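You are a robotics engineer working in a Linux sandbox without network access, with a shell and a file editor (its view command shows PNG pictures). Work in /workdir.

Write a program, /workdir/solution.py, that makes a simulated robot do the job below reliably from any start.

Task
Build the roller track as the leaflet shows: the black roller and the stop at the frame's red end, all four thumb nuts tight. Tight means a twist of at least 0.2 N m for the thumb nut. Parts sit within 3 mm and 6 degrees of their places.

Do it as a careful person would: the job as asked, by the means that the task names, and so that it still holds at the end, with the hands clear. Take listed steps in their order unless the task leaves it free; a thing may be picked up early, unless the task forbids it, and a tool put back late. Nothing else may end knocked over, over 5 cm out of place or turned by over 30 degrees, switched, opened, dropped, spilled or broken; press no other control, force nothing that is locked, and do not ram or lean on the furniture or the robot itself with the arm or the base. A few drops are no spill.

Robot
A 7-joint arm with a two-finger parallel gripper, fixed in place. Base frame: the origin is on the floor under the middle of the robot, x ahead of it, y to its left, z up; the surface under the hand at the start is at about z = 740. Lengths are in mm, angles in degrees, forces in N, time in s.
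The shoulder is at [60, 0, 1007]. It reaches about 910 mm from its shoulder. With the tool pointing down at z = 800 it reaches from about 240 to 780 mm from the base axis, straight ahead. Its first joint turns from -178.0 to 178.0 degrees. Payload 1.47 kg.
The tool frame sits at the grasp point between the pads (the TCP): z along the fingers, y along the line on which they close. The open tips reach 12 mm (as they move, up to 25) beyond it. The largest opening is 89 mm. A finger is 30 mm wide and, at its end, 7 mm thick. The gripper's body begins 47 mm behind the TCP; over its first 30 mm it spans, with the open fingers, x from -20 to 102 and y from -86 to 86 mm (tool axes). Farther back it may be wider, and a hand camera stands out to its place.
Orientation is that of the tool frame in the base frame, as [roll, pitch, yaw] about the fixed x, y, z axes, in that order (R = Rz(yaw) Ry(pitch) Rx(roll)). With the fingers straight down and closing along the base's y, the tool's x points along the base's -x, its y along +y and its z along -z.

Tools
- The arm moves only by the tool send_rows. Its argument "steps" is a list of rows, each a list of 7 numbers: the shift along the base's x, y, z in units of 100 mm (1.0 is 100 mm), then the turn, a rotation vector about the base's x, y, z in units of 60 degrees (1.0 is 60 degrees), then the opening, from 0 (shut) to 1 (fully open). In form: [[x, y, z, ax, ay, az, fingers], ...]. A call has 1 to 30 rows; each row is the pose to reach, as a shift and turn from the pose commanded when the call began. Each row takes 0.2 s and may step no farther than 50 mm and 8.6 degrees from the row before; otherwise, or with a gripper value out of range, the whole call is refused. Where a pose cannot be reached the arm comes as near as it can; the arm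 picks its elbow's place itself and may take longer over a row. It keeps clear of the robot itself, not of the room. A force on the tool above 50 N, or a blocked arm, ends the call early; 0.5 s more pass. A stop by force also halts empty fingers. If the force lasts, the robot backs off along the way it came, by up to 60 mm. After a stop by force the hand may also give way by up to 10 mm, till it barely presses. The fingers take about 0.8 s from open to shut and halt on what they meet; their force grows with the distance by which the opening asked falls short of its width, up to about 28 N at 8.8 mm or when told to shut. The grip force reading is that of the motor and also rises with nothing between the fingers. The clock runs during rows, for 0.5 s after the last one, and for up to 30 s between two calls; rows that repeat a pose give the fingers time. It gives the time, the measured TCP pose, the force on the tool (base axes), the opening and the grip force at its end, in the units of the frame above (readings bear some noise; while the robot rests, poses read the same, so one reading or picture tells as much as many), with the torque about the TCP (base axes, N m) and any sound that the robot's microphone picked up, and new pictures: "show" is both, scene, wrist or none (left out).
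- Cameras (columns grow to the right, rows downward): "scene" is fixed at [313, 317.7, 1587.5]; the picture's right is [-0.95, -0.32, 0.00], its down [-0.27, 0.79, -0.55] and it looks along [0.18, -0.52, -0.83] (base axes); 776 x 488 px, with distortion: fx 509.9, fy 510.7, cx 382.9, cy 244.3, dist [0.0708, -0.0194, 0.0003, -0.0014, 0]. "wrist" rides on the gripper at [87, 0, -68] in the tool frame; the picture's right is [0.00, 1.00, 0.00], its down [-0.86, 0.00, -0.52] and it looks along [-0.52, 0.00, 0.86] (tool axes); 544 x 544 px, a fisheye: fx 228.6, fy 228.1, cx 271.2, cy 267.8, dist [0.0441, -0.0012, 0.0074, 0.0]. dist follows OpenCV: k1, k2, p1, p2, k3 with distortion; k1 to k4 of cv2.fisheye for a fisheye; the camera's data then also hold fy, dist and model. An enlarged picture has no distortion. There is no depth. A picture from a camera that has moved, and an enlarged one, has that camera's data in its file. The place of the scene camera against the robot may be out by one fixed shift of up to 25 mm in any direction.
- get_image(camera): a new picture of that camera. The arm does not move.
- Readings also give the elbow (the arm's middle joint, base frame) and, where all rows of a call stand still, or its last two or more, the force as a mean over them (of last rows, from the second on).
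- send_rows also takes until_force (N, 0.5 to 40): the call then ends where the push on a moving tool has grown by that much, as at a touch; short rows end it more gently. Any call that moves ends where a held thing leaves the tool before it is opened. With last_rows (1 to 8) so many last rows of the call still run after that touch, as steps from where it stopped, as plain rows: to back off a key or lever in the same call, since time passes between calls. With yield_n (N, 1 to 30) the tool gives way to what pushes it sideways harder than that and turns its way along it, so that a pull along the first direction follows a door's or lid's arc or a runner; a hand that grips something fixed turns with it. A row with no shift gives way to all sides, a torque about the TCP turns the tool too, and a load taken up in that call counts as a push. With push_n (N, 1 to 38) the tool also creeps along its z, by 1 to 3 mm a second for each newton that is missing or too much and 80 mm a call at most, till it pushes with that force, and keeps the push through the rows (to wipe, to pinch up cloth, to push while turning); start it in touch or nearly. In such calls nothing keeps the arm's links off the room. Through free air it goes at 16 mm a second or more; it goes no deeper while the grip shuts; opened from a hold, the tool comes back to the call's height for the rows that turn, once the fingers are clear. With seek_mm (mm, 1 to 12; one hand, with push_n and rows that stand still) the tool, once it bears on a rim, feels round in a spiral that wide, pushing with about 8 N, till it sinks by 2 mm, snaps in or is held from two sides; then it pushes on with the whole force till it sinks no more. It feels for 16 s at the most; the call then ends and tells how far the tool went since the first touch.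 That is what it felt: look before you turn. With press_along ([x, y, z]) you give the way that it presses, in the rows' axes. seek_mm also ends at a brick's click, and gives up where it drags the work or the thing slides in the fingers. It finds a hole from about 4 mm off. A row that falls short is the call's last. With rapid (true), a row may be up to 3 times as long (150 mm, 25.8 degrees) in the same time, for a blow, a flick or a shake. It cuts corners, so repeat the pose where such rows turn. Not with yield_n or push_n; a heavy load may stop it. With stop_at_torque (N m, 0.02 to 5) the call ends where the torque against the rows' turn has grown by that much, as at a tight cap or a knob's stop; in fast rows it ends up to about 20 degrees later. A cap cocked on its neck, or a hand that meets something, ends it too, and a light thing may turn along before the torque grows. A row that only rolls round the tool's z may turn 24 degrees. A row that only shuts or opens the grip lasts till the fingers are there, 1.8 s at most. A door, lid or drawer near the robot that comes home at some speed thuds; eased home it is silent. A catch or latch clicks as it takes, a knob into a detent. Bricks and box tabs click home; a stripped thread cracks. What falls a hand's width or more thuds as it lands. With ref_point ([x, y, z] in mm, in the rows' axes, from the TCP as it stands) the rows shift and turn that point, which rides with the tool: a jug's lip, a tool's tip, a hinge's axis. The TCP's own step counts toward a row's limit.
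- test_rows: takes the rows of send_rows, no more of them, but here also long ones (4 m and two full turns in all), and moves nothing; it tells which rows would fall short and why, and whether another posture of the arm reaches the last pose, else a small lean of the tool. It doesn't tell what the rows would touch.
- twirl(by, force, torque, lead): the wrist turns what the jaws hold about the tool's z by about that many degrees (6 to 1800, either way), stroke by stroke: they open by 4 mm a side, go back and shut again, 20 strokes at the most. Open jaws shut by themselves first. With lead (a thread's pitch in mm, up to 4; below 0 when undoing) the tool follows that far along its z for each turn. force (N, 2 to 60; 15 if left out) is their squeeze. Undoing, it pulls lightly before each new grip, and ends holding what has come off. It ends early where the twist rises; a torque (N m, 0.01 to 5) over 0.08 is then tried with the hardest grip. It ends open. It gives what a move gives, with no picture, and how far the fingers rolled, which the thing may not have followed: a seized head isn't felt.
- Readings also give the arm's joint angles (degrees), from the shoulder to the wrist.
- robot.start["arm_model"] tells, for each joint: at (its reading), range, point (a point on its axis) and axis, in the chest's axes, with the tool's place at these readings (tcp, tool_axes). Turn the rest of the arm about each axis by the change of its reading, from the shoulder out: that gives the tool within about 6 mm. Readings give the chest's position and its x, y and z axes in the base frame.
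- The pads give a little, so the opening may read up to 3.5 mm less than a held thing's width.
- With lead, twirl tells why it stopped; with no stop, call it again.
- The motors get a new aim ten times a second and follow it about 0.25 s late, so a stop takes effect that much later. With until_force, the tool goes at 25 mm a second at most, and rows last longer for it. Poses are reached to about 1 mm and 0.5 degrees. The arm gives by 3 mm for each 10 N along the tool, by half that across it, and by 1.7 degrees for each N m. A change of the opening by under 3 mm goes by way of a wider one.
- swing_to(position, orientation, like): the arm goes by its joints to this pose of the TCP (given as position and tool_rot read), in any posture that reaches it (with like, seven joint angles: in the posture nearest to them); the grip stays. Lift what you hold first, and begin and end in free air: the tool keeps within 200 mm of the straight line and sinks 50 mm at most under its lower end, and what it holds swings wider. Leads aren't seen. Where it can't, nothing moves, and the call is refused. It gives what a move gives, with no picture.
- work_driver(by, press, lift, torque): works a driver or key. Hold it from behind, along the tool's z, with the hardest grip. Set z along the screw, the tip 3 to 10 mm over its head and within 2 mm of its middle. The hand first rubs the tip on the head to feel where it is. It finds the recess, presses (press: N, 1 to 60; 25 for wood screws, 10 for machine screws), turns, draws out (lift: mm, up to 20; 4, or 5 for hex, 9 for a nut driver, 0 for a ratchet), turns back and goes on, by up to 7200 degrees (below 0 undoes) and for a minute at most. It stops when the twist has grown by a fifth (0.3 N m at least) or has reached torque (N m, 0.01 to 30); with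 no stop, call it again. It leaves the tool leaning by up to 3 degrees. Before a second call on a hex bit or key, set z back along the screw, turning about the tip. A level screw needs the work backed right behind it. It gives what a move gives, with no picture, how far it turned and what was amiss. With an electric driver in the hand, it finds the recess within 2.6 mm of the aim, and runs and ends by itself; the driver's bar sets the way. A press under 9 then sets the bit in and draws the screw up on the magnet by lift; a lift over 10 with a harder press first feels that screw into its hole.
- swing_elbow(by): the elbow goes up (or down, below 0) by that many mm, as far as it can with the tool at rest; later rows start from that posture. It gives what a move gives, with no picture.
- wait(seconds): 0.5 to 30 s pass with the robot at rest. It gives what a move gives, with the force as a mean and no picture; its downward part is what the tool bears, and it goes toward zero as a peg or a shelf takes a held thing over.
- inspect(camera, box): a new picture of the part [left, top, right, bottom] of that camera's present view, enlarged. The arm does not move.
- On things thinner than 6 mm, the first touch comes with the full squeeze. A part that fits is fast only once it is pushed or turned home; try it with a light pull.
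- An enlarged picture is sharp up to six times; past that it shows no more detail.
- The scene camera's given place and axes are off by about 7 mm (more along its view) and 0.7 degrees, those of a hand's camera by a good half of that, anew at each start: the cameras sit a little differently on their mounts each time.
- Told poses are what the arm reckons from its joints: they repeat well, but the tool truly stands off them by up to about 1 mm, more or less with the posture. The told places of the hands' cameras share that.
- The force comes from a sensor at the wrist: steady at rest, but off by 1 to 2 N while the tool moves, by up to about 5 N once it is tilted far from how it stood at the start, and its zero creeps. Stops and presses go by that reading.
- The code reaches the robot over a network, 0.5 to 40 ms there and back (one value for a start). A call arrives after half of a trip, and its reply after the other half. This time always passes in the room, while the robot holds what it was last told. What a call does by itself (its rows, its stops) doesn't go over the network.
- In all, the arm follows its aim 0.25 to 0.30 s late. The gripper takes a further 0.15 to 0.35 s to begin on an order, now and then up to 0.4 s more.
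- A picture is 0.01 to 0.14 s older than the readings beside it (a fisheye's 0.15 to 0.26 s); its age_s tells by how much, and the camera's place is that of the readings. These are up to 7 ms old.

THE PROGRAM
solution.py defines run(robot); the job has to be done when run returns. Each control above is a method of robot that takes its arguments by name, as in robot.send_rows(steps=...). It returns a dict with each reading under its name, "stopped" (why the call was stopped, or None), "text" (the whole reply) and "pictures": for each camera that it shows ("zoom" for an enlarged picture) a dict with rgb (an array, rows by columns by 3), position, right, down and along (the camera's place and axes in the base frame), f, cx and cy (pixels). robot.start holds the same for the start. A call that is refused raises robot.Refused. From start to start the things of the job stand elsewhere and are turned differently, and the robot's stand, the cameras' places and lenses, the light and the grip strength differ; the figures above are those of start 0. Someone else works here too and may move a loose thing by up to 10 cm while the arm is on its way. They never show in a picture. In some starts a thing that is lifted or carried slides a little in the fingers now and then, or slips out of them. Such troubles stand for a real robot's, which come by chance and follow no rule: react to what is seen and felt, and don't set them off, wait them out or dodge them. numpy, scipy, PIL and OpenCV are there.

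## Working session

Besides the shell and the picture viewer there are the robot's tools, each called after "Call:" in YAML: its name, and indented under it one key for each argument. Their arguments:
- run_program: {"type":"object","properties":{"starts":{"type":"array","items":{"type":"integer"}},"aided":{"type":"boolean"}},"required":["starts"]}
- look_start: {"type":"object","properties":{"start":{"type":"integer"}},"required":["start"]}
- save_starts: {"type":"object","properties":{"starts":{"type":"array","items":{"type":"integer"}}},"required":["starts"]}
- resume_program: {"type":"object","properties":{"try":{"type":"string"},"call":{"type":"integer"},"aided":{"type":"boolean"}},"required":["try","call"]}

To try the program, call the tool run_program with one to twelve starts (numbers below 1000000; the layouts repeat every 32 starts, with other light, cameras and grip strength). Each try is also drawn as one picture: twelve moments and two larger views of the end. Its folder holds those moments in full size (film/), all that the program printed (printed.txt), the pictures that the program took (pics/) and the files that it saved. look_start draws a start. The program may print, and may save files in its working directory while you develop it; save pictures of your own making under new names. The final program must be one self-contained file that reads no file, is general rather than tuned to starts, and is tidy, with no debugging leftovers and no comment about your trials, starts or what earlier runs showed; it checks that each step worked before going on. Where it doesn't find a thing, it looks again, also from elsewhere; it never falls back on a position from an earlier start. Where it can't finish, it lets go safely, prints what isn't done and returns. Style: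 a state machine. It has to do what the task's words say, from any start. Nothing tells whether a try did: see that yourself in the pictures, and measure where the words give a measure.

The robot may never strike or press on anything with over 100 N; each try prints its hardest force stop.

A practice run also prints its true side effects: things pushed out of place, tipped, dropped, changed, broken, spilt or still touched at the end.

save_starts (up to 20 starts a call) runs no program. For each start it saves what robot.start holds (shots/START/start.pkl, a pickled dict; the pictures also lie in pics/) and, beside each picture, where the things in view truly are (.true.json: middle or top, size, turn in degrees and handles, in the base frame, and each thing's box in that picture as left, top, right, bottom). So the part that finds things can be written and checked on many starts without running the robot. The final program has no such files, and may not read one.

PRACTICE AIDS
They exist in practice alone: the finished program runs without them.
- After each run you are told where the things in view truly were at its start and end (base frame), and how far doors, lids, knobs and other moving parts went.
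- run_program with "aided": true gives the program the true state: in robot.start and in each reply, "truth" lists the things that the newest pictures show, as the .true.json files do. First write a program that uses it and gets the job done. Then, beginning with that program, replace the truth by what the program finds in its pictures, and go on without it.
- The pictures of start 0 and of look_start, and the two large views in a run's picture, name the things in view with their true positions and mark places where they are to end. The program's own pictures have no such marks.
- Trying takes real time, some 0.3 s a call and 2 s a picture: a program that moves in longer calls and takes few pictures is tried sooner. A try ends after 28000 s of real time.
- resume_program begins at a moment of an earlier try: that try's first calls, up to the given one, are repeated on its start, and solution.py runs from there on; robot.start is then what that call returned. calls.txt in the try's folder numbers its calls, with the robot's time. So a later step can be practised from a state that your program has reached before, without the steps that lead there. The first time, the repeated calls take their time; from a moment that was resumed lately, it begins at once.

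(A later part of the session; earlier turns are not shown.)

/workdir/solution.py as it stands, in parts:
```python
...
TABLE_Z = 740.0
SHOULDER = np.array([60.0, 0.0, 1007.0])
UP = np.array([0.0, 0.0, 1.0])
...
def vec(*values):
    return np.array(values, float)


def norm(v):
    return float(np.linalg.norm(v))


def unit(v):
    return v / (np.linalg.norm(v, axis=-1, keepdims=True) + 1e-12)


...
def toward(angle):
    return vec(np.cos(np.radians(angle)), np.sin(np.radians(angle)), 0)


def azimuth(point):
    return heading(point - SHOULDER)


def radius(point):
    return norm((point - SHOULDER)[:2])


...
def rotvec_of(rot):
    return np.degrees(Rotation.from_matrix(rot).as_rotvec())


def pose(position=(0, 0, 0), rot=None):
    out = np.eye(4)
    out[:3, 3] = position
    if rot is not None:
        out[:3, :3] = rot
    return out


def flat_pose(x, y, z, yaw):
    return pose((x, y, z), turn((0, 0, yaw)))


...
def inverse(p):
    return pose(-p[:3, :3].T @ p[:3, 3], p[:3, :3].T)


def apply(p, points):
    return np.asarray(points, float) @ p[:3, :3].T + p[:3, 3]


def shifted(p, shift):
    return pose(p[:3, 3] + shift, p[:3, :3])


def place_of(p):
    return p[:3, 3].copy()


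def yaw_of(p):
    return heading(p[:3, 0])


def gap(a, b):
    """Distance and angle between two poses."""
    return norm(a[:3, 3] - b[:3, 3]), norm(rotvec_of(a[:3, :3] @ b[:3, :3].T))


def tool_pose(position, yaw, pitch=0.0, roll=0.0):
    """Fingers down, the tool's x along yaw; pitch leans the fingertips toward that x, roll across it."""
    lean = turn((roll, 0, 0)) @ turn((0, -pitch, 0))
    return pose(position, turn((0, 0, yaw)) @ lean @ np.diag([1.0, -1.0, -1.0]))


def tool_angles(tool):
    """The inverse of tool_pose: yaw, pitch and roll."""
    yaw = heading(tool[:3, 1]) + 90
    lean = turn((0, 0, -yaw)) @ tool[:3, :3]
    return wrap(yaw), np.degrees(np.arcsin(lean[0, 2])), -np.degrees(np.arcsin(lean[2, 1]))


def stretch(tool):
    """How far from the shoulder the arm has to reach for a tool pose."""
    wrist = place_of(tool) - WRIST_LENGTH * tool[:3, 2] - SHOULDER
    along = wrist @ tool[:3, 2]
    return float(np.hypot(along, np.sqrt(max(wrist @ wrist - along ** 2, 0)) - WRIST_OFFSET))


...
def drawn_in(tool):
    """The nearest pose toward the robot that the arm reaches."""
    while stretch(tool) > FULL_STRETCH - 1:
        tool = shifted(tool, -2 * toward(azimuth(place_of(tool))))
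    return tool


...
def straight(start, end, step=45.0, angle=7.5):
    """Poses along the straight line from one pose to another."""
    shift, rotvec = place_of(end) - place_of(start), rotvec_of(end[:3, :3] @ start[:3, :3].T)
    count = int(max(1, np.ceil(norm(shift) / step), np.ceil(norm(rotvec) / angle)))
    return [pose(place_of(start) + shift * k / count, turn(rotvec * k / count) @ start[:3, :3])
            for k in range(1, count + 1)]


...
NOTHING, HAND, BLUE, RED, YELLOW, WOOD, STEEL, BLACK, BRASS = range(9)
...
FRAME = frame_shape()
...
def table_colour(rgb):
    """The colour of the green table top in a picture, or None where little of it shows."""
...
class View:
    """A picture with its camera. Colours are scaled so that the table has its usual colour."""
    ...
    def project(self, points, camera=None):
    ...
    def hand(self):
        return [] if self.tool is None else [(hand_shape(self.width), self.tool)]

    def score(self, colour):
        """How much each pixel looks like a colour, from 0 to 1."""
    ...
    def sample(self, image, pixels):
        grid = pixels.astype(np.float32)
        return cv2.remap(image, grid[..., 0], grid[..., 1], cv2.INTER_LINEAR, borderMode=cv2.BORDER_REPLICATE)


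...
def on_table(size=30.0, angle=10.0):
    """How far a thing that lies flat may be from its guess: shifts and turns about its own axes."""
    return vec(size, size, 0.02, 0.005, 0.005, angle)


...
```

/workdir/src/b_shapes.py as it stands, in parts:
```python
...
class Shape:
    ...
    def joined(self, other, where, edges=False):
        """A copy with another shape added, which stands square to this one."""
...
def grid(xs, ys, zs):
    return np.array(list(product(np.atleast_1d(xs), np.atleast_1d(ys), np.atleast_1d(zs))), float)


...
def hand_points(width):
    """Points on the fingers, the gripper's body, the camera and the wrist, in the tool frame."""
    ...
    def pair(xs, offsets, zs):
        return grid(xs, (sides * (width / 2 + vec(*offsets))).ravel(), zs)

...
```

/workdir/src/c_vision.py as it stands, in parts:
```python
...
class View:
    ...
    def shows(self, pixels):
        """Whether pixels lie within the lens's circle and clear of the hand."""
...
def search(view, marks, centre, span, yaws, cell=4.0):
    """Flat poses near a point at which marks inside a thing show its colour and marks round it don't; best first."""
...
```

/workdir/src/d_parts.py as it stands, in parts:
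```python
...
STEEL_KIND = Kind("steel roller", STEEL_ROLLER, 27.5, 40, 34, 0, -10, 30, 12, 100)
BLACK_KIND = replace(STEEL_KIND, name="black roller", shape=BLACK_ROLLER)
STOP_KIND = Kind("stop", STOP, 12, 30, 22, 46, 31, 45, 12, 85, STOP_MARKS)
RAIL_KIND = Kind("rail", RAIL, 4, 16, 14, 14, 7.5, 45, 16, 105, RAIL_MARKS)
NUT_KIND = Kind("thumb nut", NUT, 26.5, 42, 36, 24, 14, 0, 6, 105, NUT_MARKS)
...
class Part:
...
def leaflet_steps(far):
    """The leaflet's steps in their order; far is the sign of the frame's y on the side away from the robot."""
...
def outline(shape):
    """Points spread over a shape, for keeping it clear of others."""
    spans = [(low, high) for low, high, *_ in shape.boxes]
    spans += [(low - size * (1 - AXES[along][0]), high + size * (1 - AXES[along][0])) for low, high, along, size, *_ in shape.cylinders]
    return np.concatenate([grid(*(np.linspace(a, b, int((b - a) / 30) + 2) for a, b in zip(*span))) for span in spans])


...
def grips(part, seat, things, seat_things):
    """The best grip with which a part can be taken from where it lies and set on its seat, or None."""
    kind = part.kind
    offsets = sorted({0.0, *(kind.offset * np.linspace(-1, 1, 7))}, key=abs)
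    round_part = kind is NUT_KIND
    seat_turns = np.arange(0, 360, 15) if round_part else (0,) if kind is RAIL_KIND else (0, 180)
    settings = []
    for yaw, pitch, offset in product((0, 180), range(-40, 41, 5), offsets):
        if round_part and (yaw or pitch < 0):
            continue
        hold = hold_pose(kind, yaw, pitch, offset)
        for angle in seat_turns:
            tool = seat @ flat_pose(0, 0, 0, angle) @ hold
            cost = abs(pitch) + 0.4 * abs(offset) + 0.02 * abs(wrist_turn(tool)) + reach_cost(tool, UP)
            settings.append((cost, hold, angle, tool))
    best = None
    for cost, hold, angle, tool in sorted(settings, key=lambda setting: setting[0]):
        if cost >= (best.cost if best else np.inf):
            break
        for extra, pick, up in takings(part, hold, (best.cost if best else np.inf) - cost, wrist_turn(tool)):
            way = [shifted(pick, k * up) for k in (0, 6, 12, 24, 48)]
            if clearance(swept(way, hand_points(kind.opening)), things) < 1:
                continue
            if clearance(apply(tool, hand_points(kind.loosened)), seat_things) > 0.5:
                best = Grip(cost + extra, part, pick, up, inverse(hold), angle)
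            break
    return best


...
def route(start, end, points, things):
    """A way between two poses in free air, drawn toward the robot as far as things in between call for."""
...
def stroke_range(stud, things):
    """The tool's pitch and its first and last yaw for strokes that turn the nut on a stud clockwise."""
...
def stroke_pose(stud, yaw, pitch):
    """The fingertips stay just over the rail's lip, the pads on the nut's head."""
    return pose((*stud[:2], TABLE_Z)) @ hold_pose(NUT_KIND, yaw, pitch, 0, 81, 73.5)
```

```bash
cd /workdir; python3 - <<'E'
s=open('src/d_parts.py').read()
s=s.replace("cost = abs(pitch) + 0.4 * abs(offset)","cost = max(pitch, -2 * pitch) + 0.4 * abs(offset)")
s=s.replace("hand_points(kind.opening)), things) < 1:","hand_points(kind.opening)), [(kind.shape, part.where), *things]) < 1:")
open('src/d_parts.py','w').write(s)
E
cat > src/e_arm.py <<'E'


# --------------------------------------------------------------------------------------
# The arm and its camera.
# --------------------------------------------------------------------------------------
FULL_OPENING = 89.0


class Setback(Exception):
    """A step went otherwise than planned."""


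class Arm:
    def __init__(self, robot):
        self.robot = robot
        self.read(robot.start)
        self.aim, self.opening = self.tool, self.width
        self.mount, self.table = np.zeros(6), vec(105, 145, 115)

    def read(self, reply):
        self.reply = reply
        self.tool = pose(reply["position"], Rotation.from_euler("xyz", reply["tool_rot"], degrees=True).as_matrix())
        self.width = reply["width"]
        self.force, self.torque = vec(*reply.get("mean force", reply["contact_force"])), vec(*reply["torque"])

    def send(self, poses, rest=0, **options):
        """Runs through the poses and rests for some rows; False where the robot ended the move early."""
        poses = list(poses) + [poses[-1]] * rest
        while poses:
            rows, last = [], np.zeros(3)
            for goal in poses[:30]:
                rotvec = rotvec_of(goal[:3, :3] @ self.aim[:3, :3].T)
                last = min(rotvec, rotvec - 360 * unit(rotvec), key=lambda v: norm(v - last))
                rows.append([*(goal[:3, 3] - self.aim[:3, 3]) / 100, *last / 60, self.opening / FULL_OPENING])
            self.read(self.robot.send_rows(steps=np.array(rows).tolist(), **options))
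            self.aim, poses = goal, poses[30:]
            distance, angle = gap(self.tool, self.aim)
            if self.reply["stopped"] or distance > 6 or angle > 3:
                self.aim = self.tool
                return False
        return True

    def line(self, goal, step=45.0, **options):
        return self.send(straight(self.aim, goal, step), **options)

    def grip(self, opening):
        self.opening = float(np.clip(opening, 0, FULL_OPENING))
        return self.send([self.aim])

    def swing(self, goal):
        """Goes by the joints to a high pose, with the elbow up and the wrist untwisted."""
        orientation = Rotation.from_matrix(goal[:3, :3]).as_euler("xyz", degrees=True)
        like = [azimuth(place_of(goal)), 0, 0, 100, 0, 100, 0]
        self.read(self.robot.swing_to(position=place_of(goal).tolist(), orientation=orientation.tolist(), like=like))
        self.aim = self.tool if self.reply["stopped"] else goal

    def look(self):
        picture = self.robot.get_image(camera="wrist")["pictures"]["wrist"]
        table = table_colour(picture["rgb"])
        self.table = self.table if table is None else table
        return View(picture, self.table, self.mount, self.tool, self.width)
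E
cat > src/f_machine.py <<'E'


# --------------------------------------------------------------------------------------
# The job, as a state machine. Each state is a method that returns the next state.
# --------------------------------------------------------------------------------------
FREE_Z = TABLE_Z + 140
IN_HAND = vec(8, 1, 5, 0.3, 6, 0.5)
NEAR_TABLE = vec(20, 20, 1, 0.1, 0.1, 6)
HALF_TURN = flat_pose(0, 0, 0, 180)


def overview(around, out):
    return tool_pose(SHOULDER * (1, 1, 0) + out * toward(around) + 1130 * UP, around, 25)


def apart(a, b):
    return norm((place_of(a) - place_of(b))[:2])


class Builder:
    def __init__(self, robot):
        self.arm = Arm(robot)
        self.frame, self.track, self.steps = None, FRAME, []
        self.fixtures, self.loose = {}, []
        self.step, self.grip, self.held = None, None, None
        self.setbacks = 0

    def run(self):
        state = self.find_frame
        while state:
            try:
                state = state()
            except Setback as setback:
                print(f"Setback at {self.step.name if self.step else 'the start'}: {setback}")
                self.setbacks += 1
                state = self.recover

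    # ---- What stands where ----

    def things(self, but=None):
        known = [(self.track, self.frame)] if self.frame is not None else []
        return known + list(self.fixtures.values()) + [(p.kind.shape, p.where) for p in self.loose if p is not but]

    def in_hand(self):
        return [] if self.held is None else [(self.step.kind.shape, self.arm.tool @ self.held)]

    def sight(self, view, shape, marks, centre, span, offsets=(np.eye(4),), others=(), count=3, turns=180):
        """Poses near a point at which a shape fits the picture, each with its agreement; the best first."""
        yaws = np.arange(0, turns, 3)
        fits = [fit(view, shape, guess @ offset, on_table(), others, (20, 12, 6, 3, 2) if turns > 3 else (6, 3, 2))
                for guess, _ in search(view, marks, centre, span, yaws)[:count] for offset in offsets]
        found = []
        for where, share in sorted(fits, key=lambda pair: -pair[1]):
            if share > 0.55 and all(apart(where, other) > 20 for other, _ in found):
                found.append((where, share))
        return found

    def see_frame(self, view):
        where, share = fit(view, self.track, self.frame, NEAR_TABLE, self.in_hand())
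        if share < 0.55:
            found = self.sight(view, self.track, FRAME_MARKS, place_of(self.frame), 130, (np.eye(4), HALF_TURN), self.in_hand())
            if not found:
                raise Setback("the frame is not to be seen")
            where = found[0][0]
        self.frame = flat_pose(*where[:2, 3], TABLE_Z, yaw_of(where))
        return where

    def see_rollers(self, view, centre, span):
        full = RACK
        for place in RACK_PLACES:
            full = full.joined(STEEL_ROLLER, place)
        found = self.sight(view, full, RACK_MARKS, centre, span)
        if not found:
            return
        rack = found[0][0]
        self.fixtures["rack"] = RACK, rack
        self.loose = [p for p in self.loose if p.kind not in (STEEL_KIND, BLACK_KIND)]
        for place in RACK_PLACES:
            where = rack @ place
            facing = unit(np.cross(where[:3, 0], np.cross(place_of(view.camera) - place_of(where), where[:3, 0])))
            pixels = view.project(apply(where, grid(np.linspace(-55, 55, 12), 0, 0)) + 14 * unit(facing + UP))
            pixels = pixels[view.shows(pixels)]
            if len(pixels) and np.median(view.sample(view.score(WOOD), pixels)) < 0.5:
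                black = np.median(view.sample(view.score(BLACK), pixels)) > 0.5
                self.loose.append(Part(BLACK_KIND if black else STEEL_KIND, where))

    def see_parts(self, view, kind, centre, span):
        """Brings up to date where the loose parts of a kind lie near a point."""
        if kind in (STEEL_KIND, BLACK_KIND):
            return self.see_rollers(view, centre, span)
        others = [(self.track, self.frame)]
        if kind is STOP_KIND:
            found = self.sight(view, HOLDER.joined(STOP, pose(7 * UP), True), STOP_MARKS, centre, span, others=others)[:1]
            if found:
                self.fixtures["holder"] = HOLDER, found[0][0]
            poses = [where @ pose(7 * UP) for where, _ in found]
        elif kind is RAIL_KIND:
            others += [(p.kind.shape, p.where) for p in self.loose if p.kind is STOP_KIND] + list(self.fixtures.values())
            offsets = pose((0, -17, 0)), HALF_TURN @ pose((0, -17, 0))
            poses = [where for where, _ in self.sight(view, RAIL, RAIL_MARKS, centre, span, offsets, others, 4)]
        else:
            poses = [where for where, _ in self.sight(view, NUT, NUT_MARKS, centre, span, others=others, count=8, turns=3)]
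        poses = [where for where in poses if (np.abs(apply(inverse(self.frame), place_of(where))[:2]) > (178, 111)).any()]
        kept = [p for p in self.loose if p.kind is not kind or (norm((place_of(p.where) - centre)[:2]) > span / 2
                                                                and all(apart(p.where, where) > 25 for where in poses))]
        self.loose = kept + [Part(kind, where) for where in poses]

    # ---- Moves ----

    def move(self, poses, **options):
        if not self.arm.send(poses, **options):
            raise Setback(self.arm.reply["stopped"] or "the arm fell short")

    def travel(self, goal):
        """Rises clear of things, goes across and comes down to a pose."""
        arm, points = self.arm, hand_points(self.arm.width)
        if self.held is not None:
            points = np.concatenate([points, apply(self.held, outline(self.step.kind.shape))])

        def raised(tool):
            low = FREE_Z if self.held is None else TABLE_Z + self.step.kind.carry_z + tool[2, 3] - (tool @ self.held)[2, 3]
            return drawn_in(shifted(tool, max(0, low - tool[2, 3]) * UP))

        if gap(arm.aim, goal)[0] < 15 and gap(arm.aim, goal)[1] < 10:
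            return self.move(straight(arm.aim, goal), rest=2)
        start, end = raised(arm.aim), raised(goal)
        tall = [self.fixtures["leaflet"]] if "leaflet" in self.fixtures else []
        self.move(straight(arm.aim, start) + route(start, end, points, tall) + straight(end, goal), rest=2)

    # ---- States ----

    def find_frame(self):
        arm = self.arm
        arm.line(drawn_in(shifted(arm.aim, max(0, 1110 - arm.aim[2, 3]) * UP)))
        start = azimuth(place_of(arm.tool))
        for around in sorted((-60, -25, 10, 45, 80), key=lambda angle: abs(angle - start / 2)):
            arm.swing(overview(around, 400))
            arm.send([arm.aim], rest=1)
            found = search(arm.look(), FRAME_MARKS, SHOULDER + 550 * toward(around), 450, np.arange(0, 180, 3))
            if found and found[0][1] > 0.7:
                self.frame = found[0][0]
                return self.calibrate
        print("The frame was not found.")
        return self.finish

    def calibrate(self):
        """Looks at the frame from several sides, to learn where the camera truly sits on the hand."""
        arm, frame = self.arm, self.frame
        if frame[:3, 1] @ (place_of(frame) - SHOULDER) < 0:
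            frame = frame @ HALF_TURN
        self.frame, views = frame, []
        for x, y, z, yaw, pitch in ((0, -40, 200, 90, 25), (-60, -40, 160, 170, 0), (-130, 0, 150, 90, 0),
                                    (130, 0, 150, 90, 0), (60, -40, 160, 10, 0)):
            self.travel(drawn_in(frame @ tool_pose((x, y, z), yaw, pitch)))
            views.append(arm.look())
        found = self.sight(views[0], FRAME, FRAME_MARKS, place_of(frame), 130, (np.eye(4), HALF_TURN), count=1)
        if not found:
            raise Setback("the frame is not to be seen")
        frame = max((found[0][0], found[0][0] @ HALF_TURN), key=lambda where: sum(redness(view, where) for view in views))
        mount, frame, share = calibrate(views, frame)
        if share < 0.6:
            raise Setback("the views of the frame don't agree")
        arm.mount, self.frame = mount, frame
        self.steps = leaflet_steps(np.sign(frame[:3, 1] @ (place_of(frame) - SHOULDER)))
        return self.survey

    def survey(self):
        centre = place_of(self.frame)
        self.travel(overview(azimuth(centre), radius(centre) - 90))
        view = self.arm.look()
        outward = azimuth(centre)
        found = search(view, LEAFLET_MARKS, centre + 200 * toward(outward), 250, outward - 90 + np.arange(-60, 61, 3))
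        if found:
            self.fixtures["leaflet"] = LEAFLET, found[0][0] @ LEAFLET_LEAN
        self.loose = []
        for kind, span in ((STEEL_KIND, 520), (STOP_KIND, 640), (RAIL_KIND, 600), (NUT_KIND, 340)):
            self.see_parts(view, kind, centre, span)
        return self.choose

    def choose(self):
        self.step = next((step for step in self.steps if not step.done), None)
        return self.approach if self.step else self.finish

    def plan_grip(self):
        parts = sorted((p for p in self.loose if p.kind is self.step.kind), key=lambda p: radius(place_of(p.where)))
        seat_things = [(self.track, self.frame), *self.fixtures.values()]
        options = [grips(part, self.frame @ self.step.seat, self.things(part), seat_things) for part in parts[:2]]
        options = [grip for grip in options if grip]
        if not options:
            raise Setback("no such part was found within reach")
        return min(options, key=lambda grip: grip.cost + 0.1 * radius(place_of(grip.part.where)))

    def approach(self):
        """Goes over the part and looks, until the hand stands where the picture says it should."""
        arm, kind = self.arm, self.step.kind
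        arm.opening = kind.opening
        self.grip = self.plan_grip()
        for _ in range(4):
            over = drawn_in(shifted(self.grip.pick, 60 * self.grip.up))
            self.travel(over)
            self.see_parts(arm.look(), kind, place_of(self.grip.part.where), 130 + 160 * (kind.marks is None))
            self.grip = self.plan_grip()
            distance, angle = gap(over, drawn_in(shifted(self.grip.pick, 60 * self.grip.up)))
            if distance < 15 and angle < 12:
                return self.take
        raise Setback("the part doesn't stay in one place")

    def take(self):
        arm, kind, grip = self.arm, self.step.kind, self.grip
        self.move(straight(arm.aim, shifted(grip.pick, 32 * grip.up)), rest=1)
        self.move(straight(arm.aim, grip.pick, 5), until_force=8)
        arm.grip(0)
        if abs(arm.width - kind.width) > 3:
            raise Setback("the fingers didn't close on the part")
        self.loose.remove(grip.part)
        self.held = grip.held
        self.move(straight(arm.aim, shifted(grip.pick, 30 * grip.up), 10))
        return self.align

    def seated_tool(self, frame):
        return frame @ self.step.seat @ flat_pose(0, 0, 0, self.grip.turn) @ inverse(self.held)

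    def align(self):
        """Carries the part over its seat, and measures it and the frame in one picture."""
        arm, kind = self.arm, self.step.kind
        self.goal = self.seated_tool(self.frame)
        for _ in range(4):
            hover = drawn_in(shifted(self.goal, (kind.entry + 14) * UP))
            self.travel(hover)
            view = arm.look()
            self.see_held(view)
            self.goal = self.seated_tool(self.see_frame(view))
            distance, angle = gap(hover, drawn_in(shifted(self.goal, (kind.entry + 14) * UP)))
            if distance < 3 and angle < 2:
                return self.insert
        raise Setback("the part doesn't come to rest over its seat")

    def see_held(self, view):
        shape, best = self.step.kind.shape, (None, 0.0)
        for x, z in ((0, 0), (6, 0), (-6, 0), (0, -6), (12, 0), (-12, 0)):
            guess = self.arm.tool @ self.held @ pose((x, 0, z))
            best = max(best, fit(view, shape, guess, IN_HAND), key=lambda pair: pair[1])
            if best[1] > 0.85:
                break
        if best[1] > 0.5:
            self.held = inverse(self.arm.tool) @ best[0]

    def insert(self):
        """Lowers the part by feel, giving way sideways to slopes, until it bears at the depth of its seat."""
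        arm, kind, goal = self.arm, self.step.kind, self.goal
        self.move(straight(arm.aim, shifted(goal, (kind.entry + 3) * UP)), rest=2)
        idle = arm.force
        for _ in range(4):
            met = not arm.line(shifted(goal, -5 * UP), step=3, until_force=8)
            if arm.width < kind.width - 3:
                raise Setback("the part left the fingers")
            above, push = arm.tool[2, 3] - goal[2, 3], (arm.force - idle) * (1, 1, 0)
            if met and above < 2.5:
                return self.release
            if not met or norm(push) < 1.5:
                break
            goal = shifted(goal, 0.15 * push + 0.3 * unit(push))
        self.tries += 1
        if self.tries > 4:
            raise Setback("the part doesn't go onto its seat")
        return self.align

    def release(self):
        arm, step = self.arm, self.step
        arm.grip(step.kind.loosened)
        self.held = None
        if step.kind is NUT_KIND:
            return self.screw_on
        self.move(straight(arm.aim, drawn_in(shifted(arm.aim, 45 * UP)), 25), rest=2)
        self.track = self.track.joined(step.kind.shape, step.seat, step.kind is RAIL_KIND)
        self.see_frame(arm.look())
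        step.done, self.tries = True, 0
        return self.choose

    def screw_on(self):
        """Runs the nut down stroke by stroke, then goes on turning until the pads slip on it."""
        arm, step = self.arm, self.step
        stud = self.goal @ self.grip.held
        stud = pose(place_of(self.frame @ step.seat))
        strokes = stroke_range(stud, [self.fixtures["leaflet"]])
        if not strokes:
            raise Setback("the nut is out of reach")
        pitch, first, last = strokes
        centre, turned, slips = place_of(stud), 0, 0

        def yaws(a, b, step):
            return np.linspace(a, b, int(abs(a - b) / step) + 2)[1:]

        def at(yaw, lift=0.0, side=0.0):
            return shifted(stroke_pose(centre, yaw, pitch), lift * UP + side * toward(yaw + 90))

        def wind_back():
            now = tool_angles(arm.aim)[0]
            now = first - (first - now + 30) % 360 + 30
            self.move(straight(arm.aim, at(now, 2)) + [at(yaw, 2) for yaw in yaws(now, first, 20)] + [at(first, 0.8)] * 2, rapid=True)

        self.move(straight(arm.aim, shifted(arm.aim, 30 * UP)))
        self.travel(drawn_in(at(first, 30)))
        self.move(straight(arm.aim, at(first, 0.8), 5), until_force=8)
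        while turned < 3600:
            idle = arm.force
            arm.grip(0)
            free = arm.send([at(yaw) for yaw in yaws(first, last, 20 if pitch == 0 else 14)], rapid=True, stop_at_torque=0.1)
            turned += (first - tool_angles(arm.tool)[0] + 10) % 360 - 10
            centre = centre + 0.07 * (arm.force - idle) * (1, 1, 0)
            arm.grip(NUT_KIND.loosened)
            wind_back()
            if not free:
                break
        for _ in range(3):
            arm.grip(0)
            for yaw in first - np.arange(0, 73, 6):
                arm.send([at(yaw, 0, 1.5)])
            arm.grip(NUT_KIND.loosened)
            wind_back()
        self.move(straight(arm.aim, drawn_in(shifted(arm.aim, 45 * UP)), 25), rest=2)
        self.track = self.track.joined(NUT, shifted(step.seat, -6 * UP))
        self.see_frame(arm.look())
        step.done, self.tries = True, 0
        return self.choose

    def recover(self):
        arm = self.arm
        if self.setbacks > 3:
            return self.finish
        if self.held is not None and arm.width > self.step.kind.width - 3:
            return self.finish
        self.held = None
        arm.grip(self.step.kind.opening if self.step else 40)
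        arm.line(drawn_in(shifted(arm.aim, 60 * UP)))
        return self.survey if self.steps else self.find_frame

    def finish(self):
        arm = self.arm
        arm.line(drawn_in(shifted(arm.aim, max(0, 950 - arm.aim[2, 3]) * UP)))
        for step in self.steps:
            if not step.done:
                print(f"Not done: {step.name}.")
        return None

    tries = 0


def redness(view, frame):
    pixels = view.project(apply(frame, grid(176, (-100, -90, -80, 80, 90, 100), 49)))
    return float((view.sample(view.score(RED), pixels) * view.shows(pixels)).sum())


def run(robot):
    Builder(robot).run()
E
cat > dev/trace.py <<'E'


# ======== practice-only tracing ========
import os, pickle, time, traceback
np.set_printoptions(precision=2, suppress=True, linewidth=250)
LOG = open('log.txt', 'w')
LOOKS = []
def P(*a): print(*a, file=LOG, flush=True)
def fmt(w): return '(%.1f %.1f %.1f | %.2f %.2f %.2f)' % (*place_of(w), *Rotation.from_matrix(w[:3, :3]).as_euler('xyz', degrees=True))
class Spy:
    def __init__(s, robot): s.r = robot; s.start = robot.start; s.Refused = robot.Refused; s.n = 0; s.last = None
    def __getattr__(s, name):
        def call(**k):
            out = getattr(s.r, name)(**k); s.n += 1; s.last = out; return out
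        return call
_send, _look, _fit, _cal = Arm.send, Arm.look, fit, calibrate
def send(a, poses, rest=0, **o):
    ok = _send(a, poses, rest, **o); l = a.reply; g = poses[-1]
    P('  #%d t%.1f n%d' % (a.robot.n, l['time'], len(poses)), ' '.join('%s=%s' % (k[:9], v) for k, v in o.items()), place_of(a.tool).round(1), np.round(tool_angles(a.tool), 1), 'e', (place_of(a.tool) - place_of(g)).round(1), 'F', a.force.round(1), 'T', a.torque, 'w', a.width, l['grip_force'], 'q', np.round(l['joint angles']).astype(int), 'S%.0f' % stretch(a.tool), '' if ok else 'STOP ' + (l['stopped'] or 'short')[:90], l.get('sound', ''))
    return ok
def look(a):
    v = _look(a); tr = a.robot.last.get('truth')
    LOOKS.append(dict(n=a.robot.n, tool=a.tool, width=a.width, mount=a.mount, table=a.table, truth=tr, state=B.state, step=B.step.name if B.step else '', held=B.held, frame=B.frame))
    pickle.dump(LOOKS, open('looks.pkl', 'wb')); P('  #%d LOOK %d' % (a.robot.n, len(LOOKS) - 1)); return v
def fit(view, shape, guess, *a, **k):
    w, q = _fit(view, shape, guess, *a, **k)
    name = next((n for n, s in globals().items() if s is shape), 'track' if shape is B.track else 'joined')
    P('      fit', name, 'q%.2f' % q, fmt(w), 'moved', fmt(inverse(guess) @ w)); return w, q
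def calibrate(views, frame):
    m, f, q = _cal(views, frame); P('      cal', m, fmt(f), q); return m, f, q
Arm.send, Arm.look = send, look
def traced(name):
    f = getattr(Builder, name)
    def g(b):
        b.state = name; P('==', name, '|', b.step.name if b.step else '', '' if b.held is None else 'held ' + fmt(inverse(b.held)))
        try: return f(b)
        except Setback as e: P('!! SETBACK', e); raise
    setattr(Builder, name, g)
import inspect as _i
_src = ['find_frame', 'calibrate', 'survey', 'approach', 'take', 'align', 'insert', 'release', 'screw_on', 'tighten', 'recover', 'finish', 'put_down', 'check', 'inspect', 'fetch', 'hunt', 'set_right']
for _n in _src:
    if hasattr(Builder, _n): traced(_n)
def run(robot):
    global B
    B = Builder(Spy(robot)); B.state = ''
    try: B.run()
    except Exception: P(traceback.format_exc()); print(traceback.format_exc()[-600:])
    P('END', B.arm.reply['time'])
E
cat > dev/build.sh <<'E'
#!/bin/bash
# build.sh [extra files]: solution.py from src, with practice-only files appended
cd /workdir; cat src/*.py "$@" > solution.py; python3 -c "import ast;ast.parse(open('/workdir/solution.py').read())" && wc -l solution.py
E
chmod +x dev/build.sh; dev/build.sh dev/trace.py; python3 -c "
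import os; os.chdir('/tmp'); exec(open('/workdir/solution.py').read())"; tail -5 runs/008_start7/calls.txt; head -12 runs/008_start7/calls.txt
```

```text
1264 solution.py
144 240.7 s inspect
145 309.9 s twirl
146 309.9 s inspect
147 311.3 s send_rows
148 311.3 s get_image
1 0.8 s send_rows
2 4.1 s swing_to
3 5.0 s send_rows
4 5.0 s get_image
5 7.1 s send_rows
6 7.1 s get_image
7 7.2 s inspect
8 10.3 s send_rows
9 10.3 s get_image
10 10.3 s inspect
11 15.7 s send_rows
12 15.7 s get_image
```

Call:
run_program:
  starts: [7,3,13,16]
  aided: true

```text
start 7: the program ran to its end; ended at 89 s after 63 calls; force stops 0; side effects: none; picture: runs/013_start7/film.png
truly, at the start (base frame, mm): track frame middle [513.0, -172.0, 773.0], turned 78.0 degrees; steel roller middle [301.0, 202.0, 763.0], turned -14.0 degrees; steel roller middle [352.0, 189.0, 763.0], turned -14.0 degrees; steel roller middle [455.0, 165.0, 763.0], turned -14.0 degrees; steel roller middle [507.0, 152.0, 763.0], turned -14.0 degrees; steel roller middle [558.0, 140.0, 763.0], turned -14.0 degrees; steel roller middle [610.0, 127.0, 763.0], turned -14.0 degrees; brake roller middle [404.0, 177.0, 763.0], turned -14.0 degrees; end stop middle [490.0, -591.0, 774.0], turned -86.0 degrees; guide rail middle [434.0, -429.0, 750.0], turned 0.0 degrees; guide rail middle [477.0, -488.0, 750.0], turned -1.0 degrees; thumb nut middle [292.0, -49.0, 755.0], turned 43.0 degrees; thumb nut middle [289.0, -115.0, 755.0], turned 87.0 degrees; thumb nut middle [317.0, -166.0, 755.0], turned -31.0 degrees; thumb nut middle [329.0, -232.0, 755.0], turned -20.0 degrees; stop holder middle [490.0, -591.0, 753.0], turned -86.0 degrees
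truly, at the end (base frame, mm): track frame middle [513.0, -172.0, 773.0], turned 78.0 degrees; steel roller middle [301.0, 202.0, 763.0], turned -14.0 degrees; steel roller middle [352.0, 189.0, 763.0], turned -14.0 degrees; steel roller middle [455.0, 165.0, 763.0], turned -14.0 degrees; steel roller middle [507.0, 152.0, 763.0], turned -14.0 degrees; steel roller middle [558.0, 140.0, 763.0], turned -14.0 degrees; steel roller middle [610.0, 127.0, 763.0], turned -14.0 degrees; brake roller middle [404.0, 177.0, 763.0], turned -14.0 degrees; end stop middle [490.0, -591.0, 774.0], turned -86.0 degrees; guide rail middle [434.0, -429.0, 750.0], turned 0.0 degrees; guide rail middle [477.0, -488.0, 750.0], turned -1.0 degrees; thumb nut middle [292.0, -49.0, 755.0], turned 43.0 degrees; thumb nut middle [289.0, -115.0, 755.0], turned 87.0 degrees; thumb nut middle [317.0, -166.0, 755.0], turned -31.0 degrees; thumb nut middle [329.0, -232.0, 755.0], turned -20.0 degrees; roller track leaflet middle [810.0, -107.0, 873.0], turned -92.0 degrees
Setback at the start: the frame is not to be seen
Setback at the start: the frame is not to be seen
Setback at the start: the frame is not to be seen
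Setback at the start: the frame is not to be seen

start 3: the program ran to its end; ended at 174 s after 113 calls; force stops 0; side effects: none; picture: runs/013_start3/film.png
truly, at the start (base frame, mm): track frame middle [384.0, 507.0, 773.0], turned -179.0 degrees; steel roller middle [23.0, 325.0, 763.0], turned 87.0 degrees; steel roller middle [26.0, 378.0, 763.0], turned 87.0 degrees; steel roller middle [31.0, 484.0, 763.0], turned 87.0 degrees; steel roller middle [34.0, 537.0, 763.0], turned 87.0 degrees; steel roller middle [36.0, 590.0, 763.0], turned 87.0 degrees; steel roller middle [39.0, 643.0, 763.0], turned 87.0 degrees; brake roller middle [28.0, 431.0, 763.0], turned 87.0 degrees; end stop middle [761.0, 528.0, 774.0], turned 7.0 degrees; guide rail middle [605.0, 428.0, 750.0], turned 88.0 degrees; guide rail middle [687.0, 487.0, 750.0], turned 90.0 degrees; thumb nut middle [314.0, 306.0, 755.0], turned -173.0 degrees; thumb nut middle [405.0, 329.0, 755.0], turned -36.0 degrees; thumb nut middle [506.0, 354.0, 755.0], turned -174.0 degrees; thumb nut middle [458.0, 338.0, 755.0], turned -91.0 degrees; roller rack middle [31.0, 483.0, 755.0], turned 87.0 degrees
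truly, at the end (base frame, mm): track frame middle [384.0, 507.0, 773.0], turned -179.0 degrees; steel roller middle [541.0, 511.0, 781.0], turned 1.0 degrees; steel roller middle [497.0, 511.0, 781.0], turned 1.0 degrees; steel roller middle [31.0, 484.0, 763.0], turned 87.0 degrees; steel roller middle [33.0, 537.0, 763.0], turned 87.0 degrees; steel roller middle [36.0, 590.0, 763.0], turned 87.0 degrees; steel roller middle [39.0, 643.0, 763.0], turned 87.0 degrees; brake roller middle [28.0, 431.0, 763.0], turned 87.0 degrees; end stop middle [761.0, 528.0, 774.0], turned 7.0 degrees; guide rail middle [605.0, 428.0, 750.0], turned 88.0 degrees; guide rail middle [687.0, 487.0, 750.0], turned 90.0 degrees; thumb nut middle [314.0, 306.0, 755.0], turned -173.0 degrees; thumb nut middle [405.0, 329.0, 755.0], turned -36.0 degrees; thumb nut middle [506.0, 354.0, 755.0], turned -174.0 degrees; thumb nut middle [458.0, 338.0, 755.0], turned -91.0 degrees; roller rack middle [31.0, 483.0, 755.0], turned 87.0 degrees
Setback at steel roller in slot 3: the part doesn't stay in one place
Setback at steel roller in slot 3: the fingers didn't close on the part
Setback at steel roller in slot 3: the fingers didn't close on the part
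Setback at steel roller in slot 3: the part doesn't stay in one place
Not done: steel roller in slot 3.
Not done: steel roller in slot 4.
Not done: steel roller in slot 5.
Not done: steel roller in slot 6.
Not done: black roller in slot 7.
Not done: stop in slot 8.
Not done: far rail.
Not done: near rail.
Not done: thumb nut on the far rail at the red end.
Not done: thumb nut on the far rail at the plain end.
Not done: thumb nut on the near rail at the red end.
Not done: thumb nut on the near rail at the plain end.

start 13: the program ran to its end; ended at 95 s after 63 calls; force stops 0; side effects: none; picture: runs/013_start13/film.png
truly, at the start (base frame, mm): track frame middle [332.0, 508.0, 773.0], turned 2.0 degrees; steel roller middle [16.0, 271.0, 763.0], turned 91.0 degrees; steel roller middle [15.0, 324.0, 763.0], turned 91.0 degrees; steel roller middle [13.0, 430.0, 763.0], turned 91.0 degrees; steel roller middle [12.0, 483.0, 763.0], turned 91.0 degrees; steel roller middle [11.0, 536.0, 763.0], turned 91.0 degrees; steel roller middle [10.0, 589.0, 763.0], turned 91.0 degrees; brake roller middle [14.0, 377.0, 763.0], turned 91.0 degrees; end stop middle [724.0, 498.0, 774.0], turned 14.0 degrees; guide rail middle [568.0, 477.0, 750.0], turned 94.0 degrees; guide rail middle [636.0, 456.0, 750.0], turned 90.0 degrees; thumb nut middle [147.0, 315.0, 755.0], turned -40.0 degrees; thumb nut middle [290.0, 346.0, 755.0], turned 106.0 degrees; thumb nut middle [425.0, 349.0, 755.0], turned -38.0 degrees; thumb nut middle [381.0, 291.0, 755.0], turned 122.0 degrees
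truly, at the end (base frame, mm): track frame middle [332.0, 508.0, 773.0], turned 2.0 degrees; steel roller middle [16.0, 271.0, 763.0], turned 91.0 degrees; steel roller middle [15.0, 324.0, 763.0], turned 91.0 degrees; steel roller middle [13.0, 430.0, 763.0], turned 91.0 degrees; steel roller middle [12.0, 483.0, 763.0], turned 91.0 degrees; steel roller middle [11.0, 536.0, 763.0], turned 91.0 degrees; steel roller middle [10.0, 589.0, 763.0], turned 91.0 degrees; brake roller middle [14.0, 377.0, 763.0], turned 91.0 degrees; end stop middle [724.0, 498.0, 774.0], turned 14.0 degrees; guide rail middle [568.0, 477.0, 750.0], turned 94.0 degrees; guide rail middle [636.0, 456.0, 750.0], turned 90.0 degrees; thumb nut middle [147.0, 315.0, 755.0], turned -40.0 degrees; thumb nut middle [425.0, 349.0, 755.0], turned -38.0 degrees; thumb nut middle [381.0, 291.0, 755.0], turned 122.0 degrees; roller track leaflet middle [384.0, 804.0, 873.0], turned 0.0 degrees; stop holder middle [724.0, 498.0, 753.0], turned 14.0 degrees
Setback at the start: the frame is not to be seen
Setback at the start: the frame is not to be seen
Setback at the start: the frame is not to be seen
Setback at the start: the frame is not to be seen

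start 16: the program ran to its end; ended at 109 s after 67 calls; force stops 0; side effects: track roller is still touched; picture: runs/013_start16/film.png
truly, at the start (base frame, mm): track frame middle [528.0, -210.0, 773.0], turned -97.0 degrees; steel roller middle [328.0, 88.0, 763.0], turned 12.0 degrees; steel roller middle [380.0, 99.0, 763.0], turned 12.0 degrees; steel roller middle [483.0, 122.0, 763.0], turned 12.0 degrees; steel roller middle [535.0, 134.0, 763.0], turned 12.0 degrees; steel roller middle [587.0, 145.0, 763.0], turned 12.0 degrees; steel roller middle [638.0, 156.0, 763.0], turned 12.0 degrees; brake roller middle [431.0, 111.0, 763.0], turned 12.0 degrees; end stop middle [480.0, -612.0, 774.0], turned -78.0 degrees; guide rail middle [483.0, -446.0, 750.0], turned 3.0 degrees; guide rail middle [477.0, -526.0, 750.0], turned 1.0 degrees; thumb nut middle [329.0, -72.0, 755.0], turned -38.0 degrees; thumb nut middle [318.0, -136.0, 755.0], turned 80.0 degrees; thumb nut middle [364.0, -249.0, 755.0], turned -98.0 degrees; thumb nut middle [320.0, -367.0, 755.0], turned 65.0 degrees; roller rack middle [482.0, 122.0, 755.0], turned 12.0 degrees
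truly, at the end (base frame, mm): track frame middle [528.0, -210.0, 773.0], turned -97.0 degrees; steel roller middle [549.0, -54.0, 781.0], turned -98.0 degrees; steel roller middle [536.0, -98.0, 928.0], turned -99.0 degrees; steel roller middle [483.0, 122.0, 763.0], turned 12.0 degrees; steel roller middle [535.0, 134.0, 763.0], turned 12.0 degrees; steel roller middle [587.0, 145.0, 763.0], turned 12.0 degrees; steel roller middle [638.0, 156.0, 763.0], turned 12.0 degrees; brake roller middle [431.0, 111.0, 763.0], turned 12.0 degrees; end stop middle [480.0, -612.0, 774.0], turned -78.0 degrees; guide rail middle [483.0, -446.0, 750.0], turned 3.0 degrees; guide rail middle [477.0, -526.0, 750.0], turned 1.0 degrees; thumb nut middle [329.0, -72.0, 755.0], turned -38.0 degrees; thumb nut middle [318.0, -136.0, 755.0], turned 80.0 degrees; thumb nut middle [364.0, -249.0, 755.0], turned -98.0 degrees; thumb nut middle [320.0, -367.0, 755.0], turned 65.0 degrees; roller rack middle [482.0, 122.0, 755.0], turned 12.0 degrees
Setback at steel roller in slot 1: the part doesn't stay in one place
Setback at steel roller in slot 1: the part doesn't stay in one place
Setback at steel roller in slot 2: the arm fell short
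Not done: steel roller in slot 2.
Not done: steel roller in slot 3.
Not done: steel roller in slot 4.
Not done: steel roller in slot 5.
Not done: steel roller in slot 6.
Not done: black roller in slot 7.
Not done: stop in slot 8.
Not done: far rail.
Not done: near rail.
Not done: thumb nut on the far rail at the red end.
Not done: thumb nut on the far rail at the plain end.
Not done: thumb nut on the near rail at the red end.
Not done: thumb nut on the near rail at the plain end.
```

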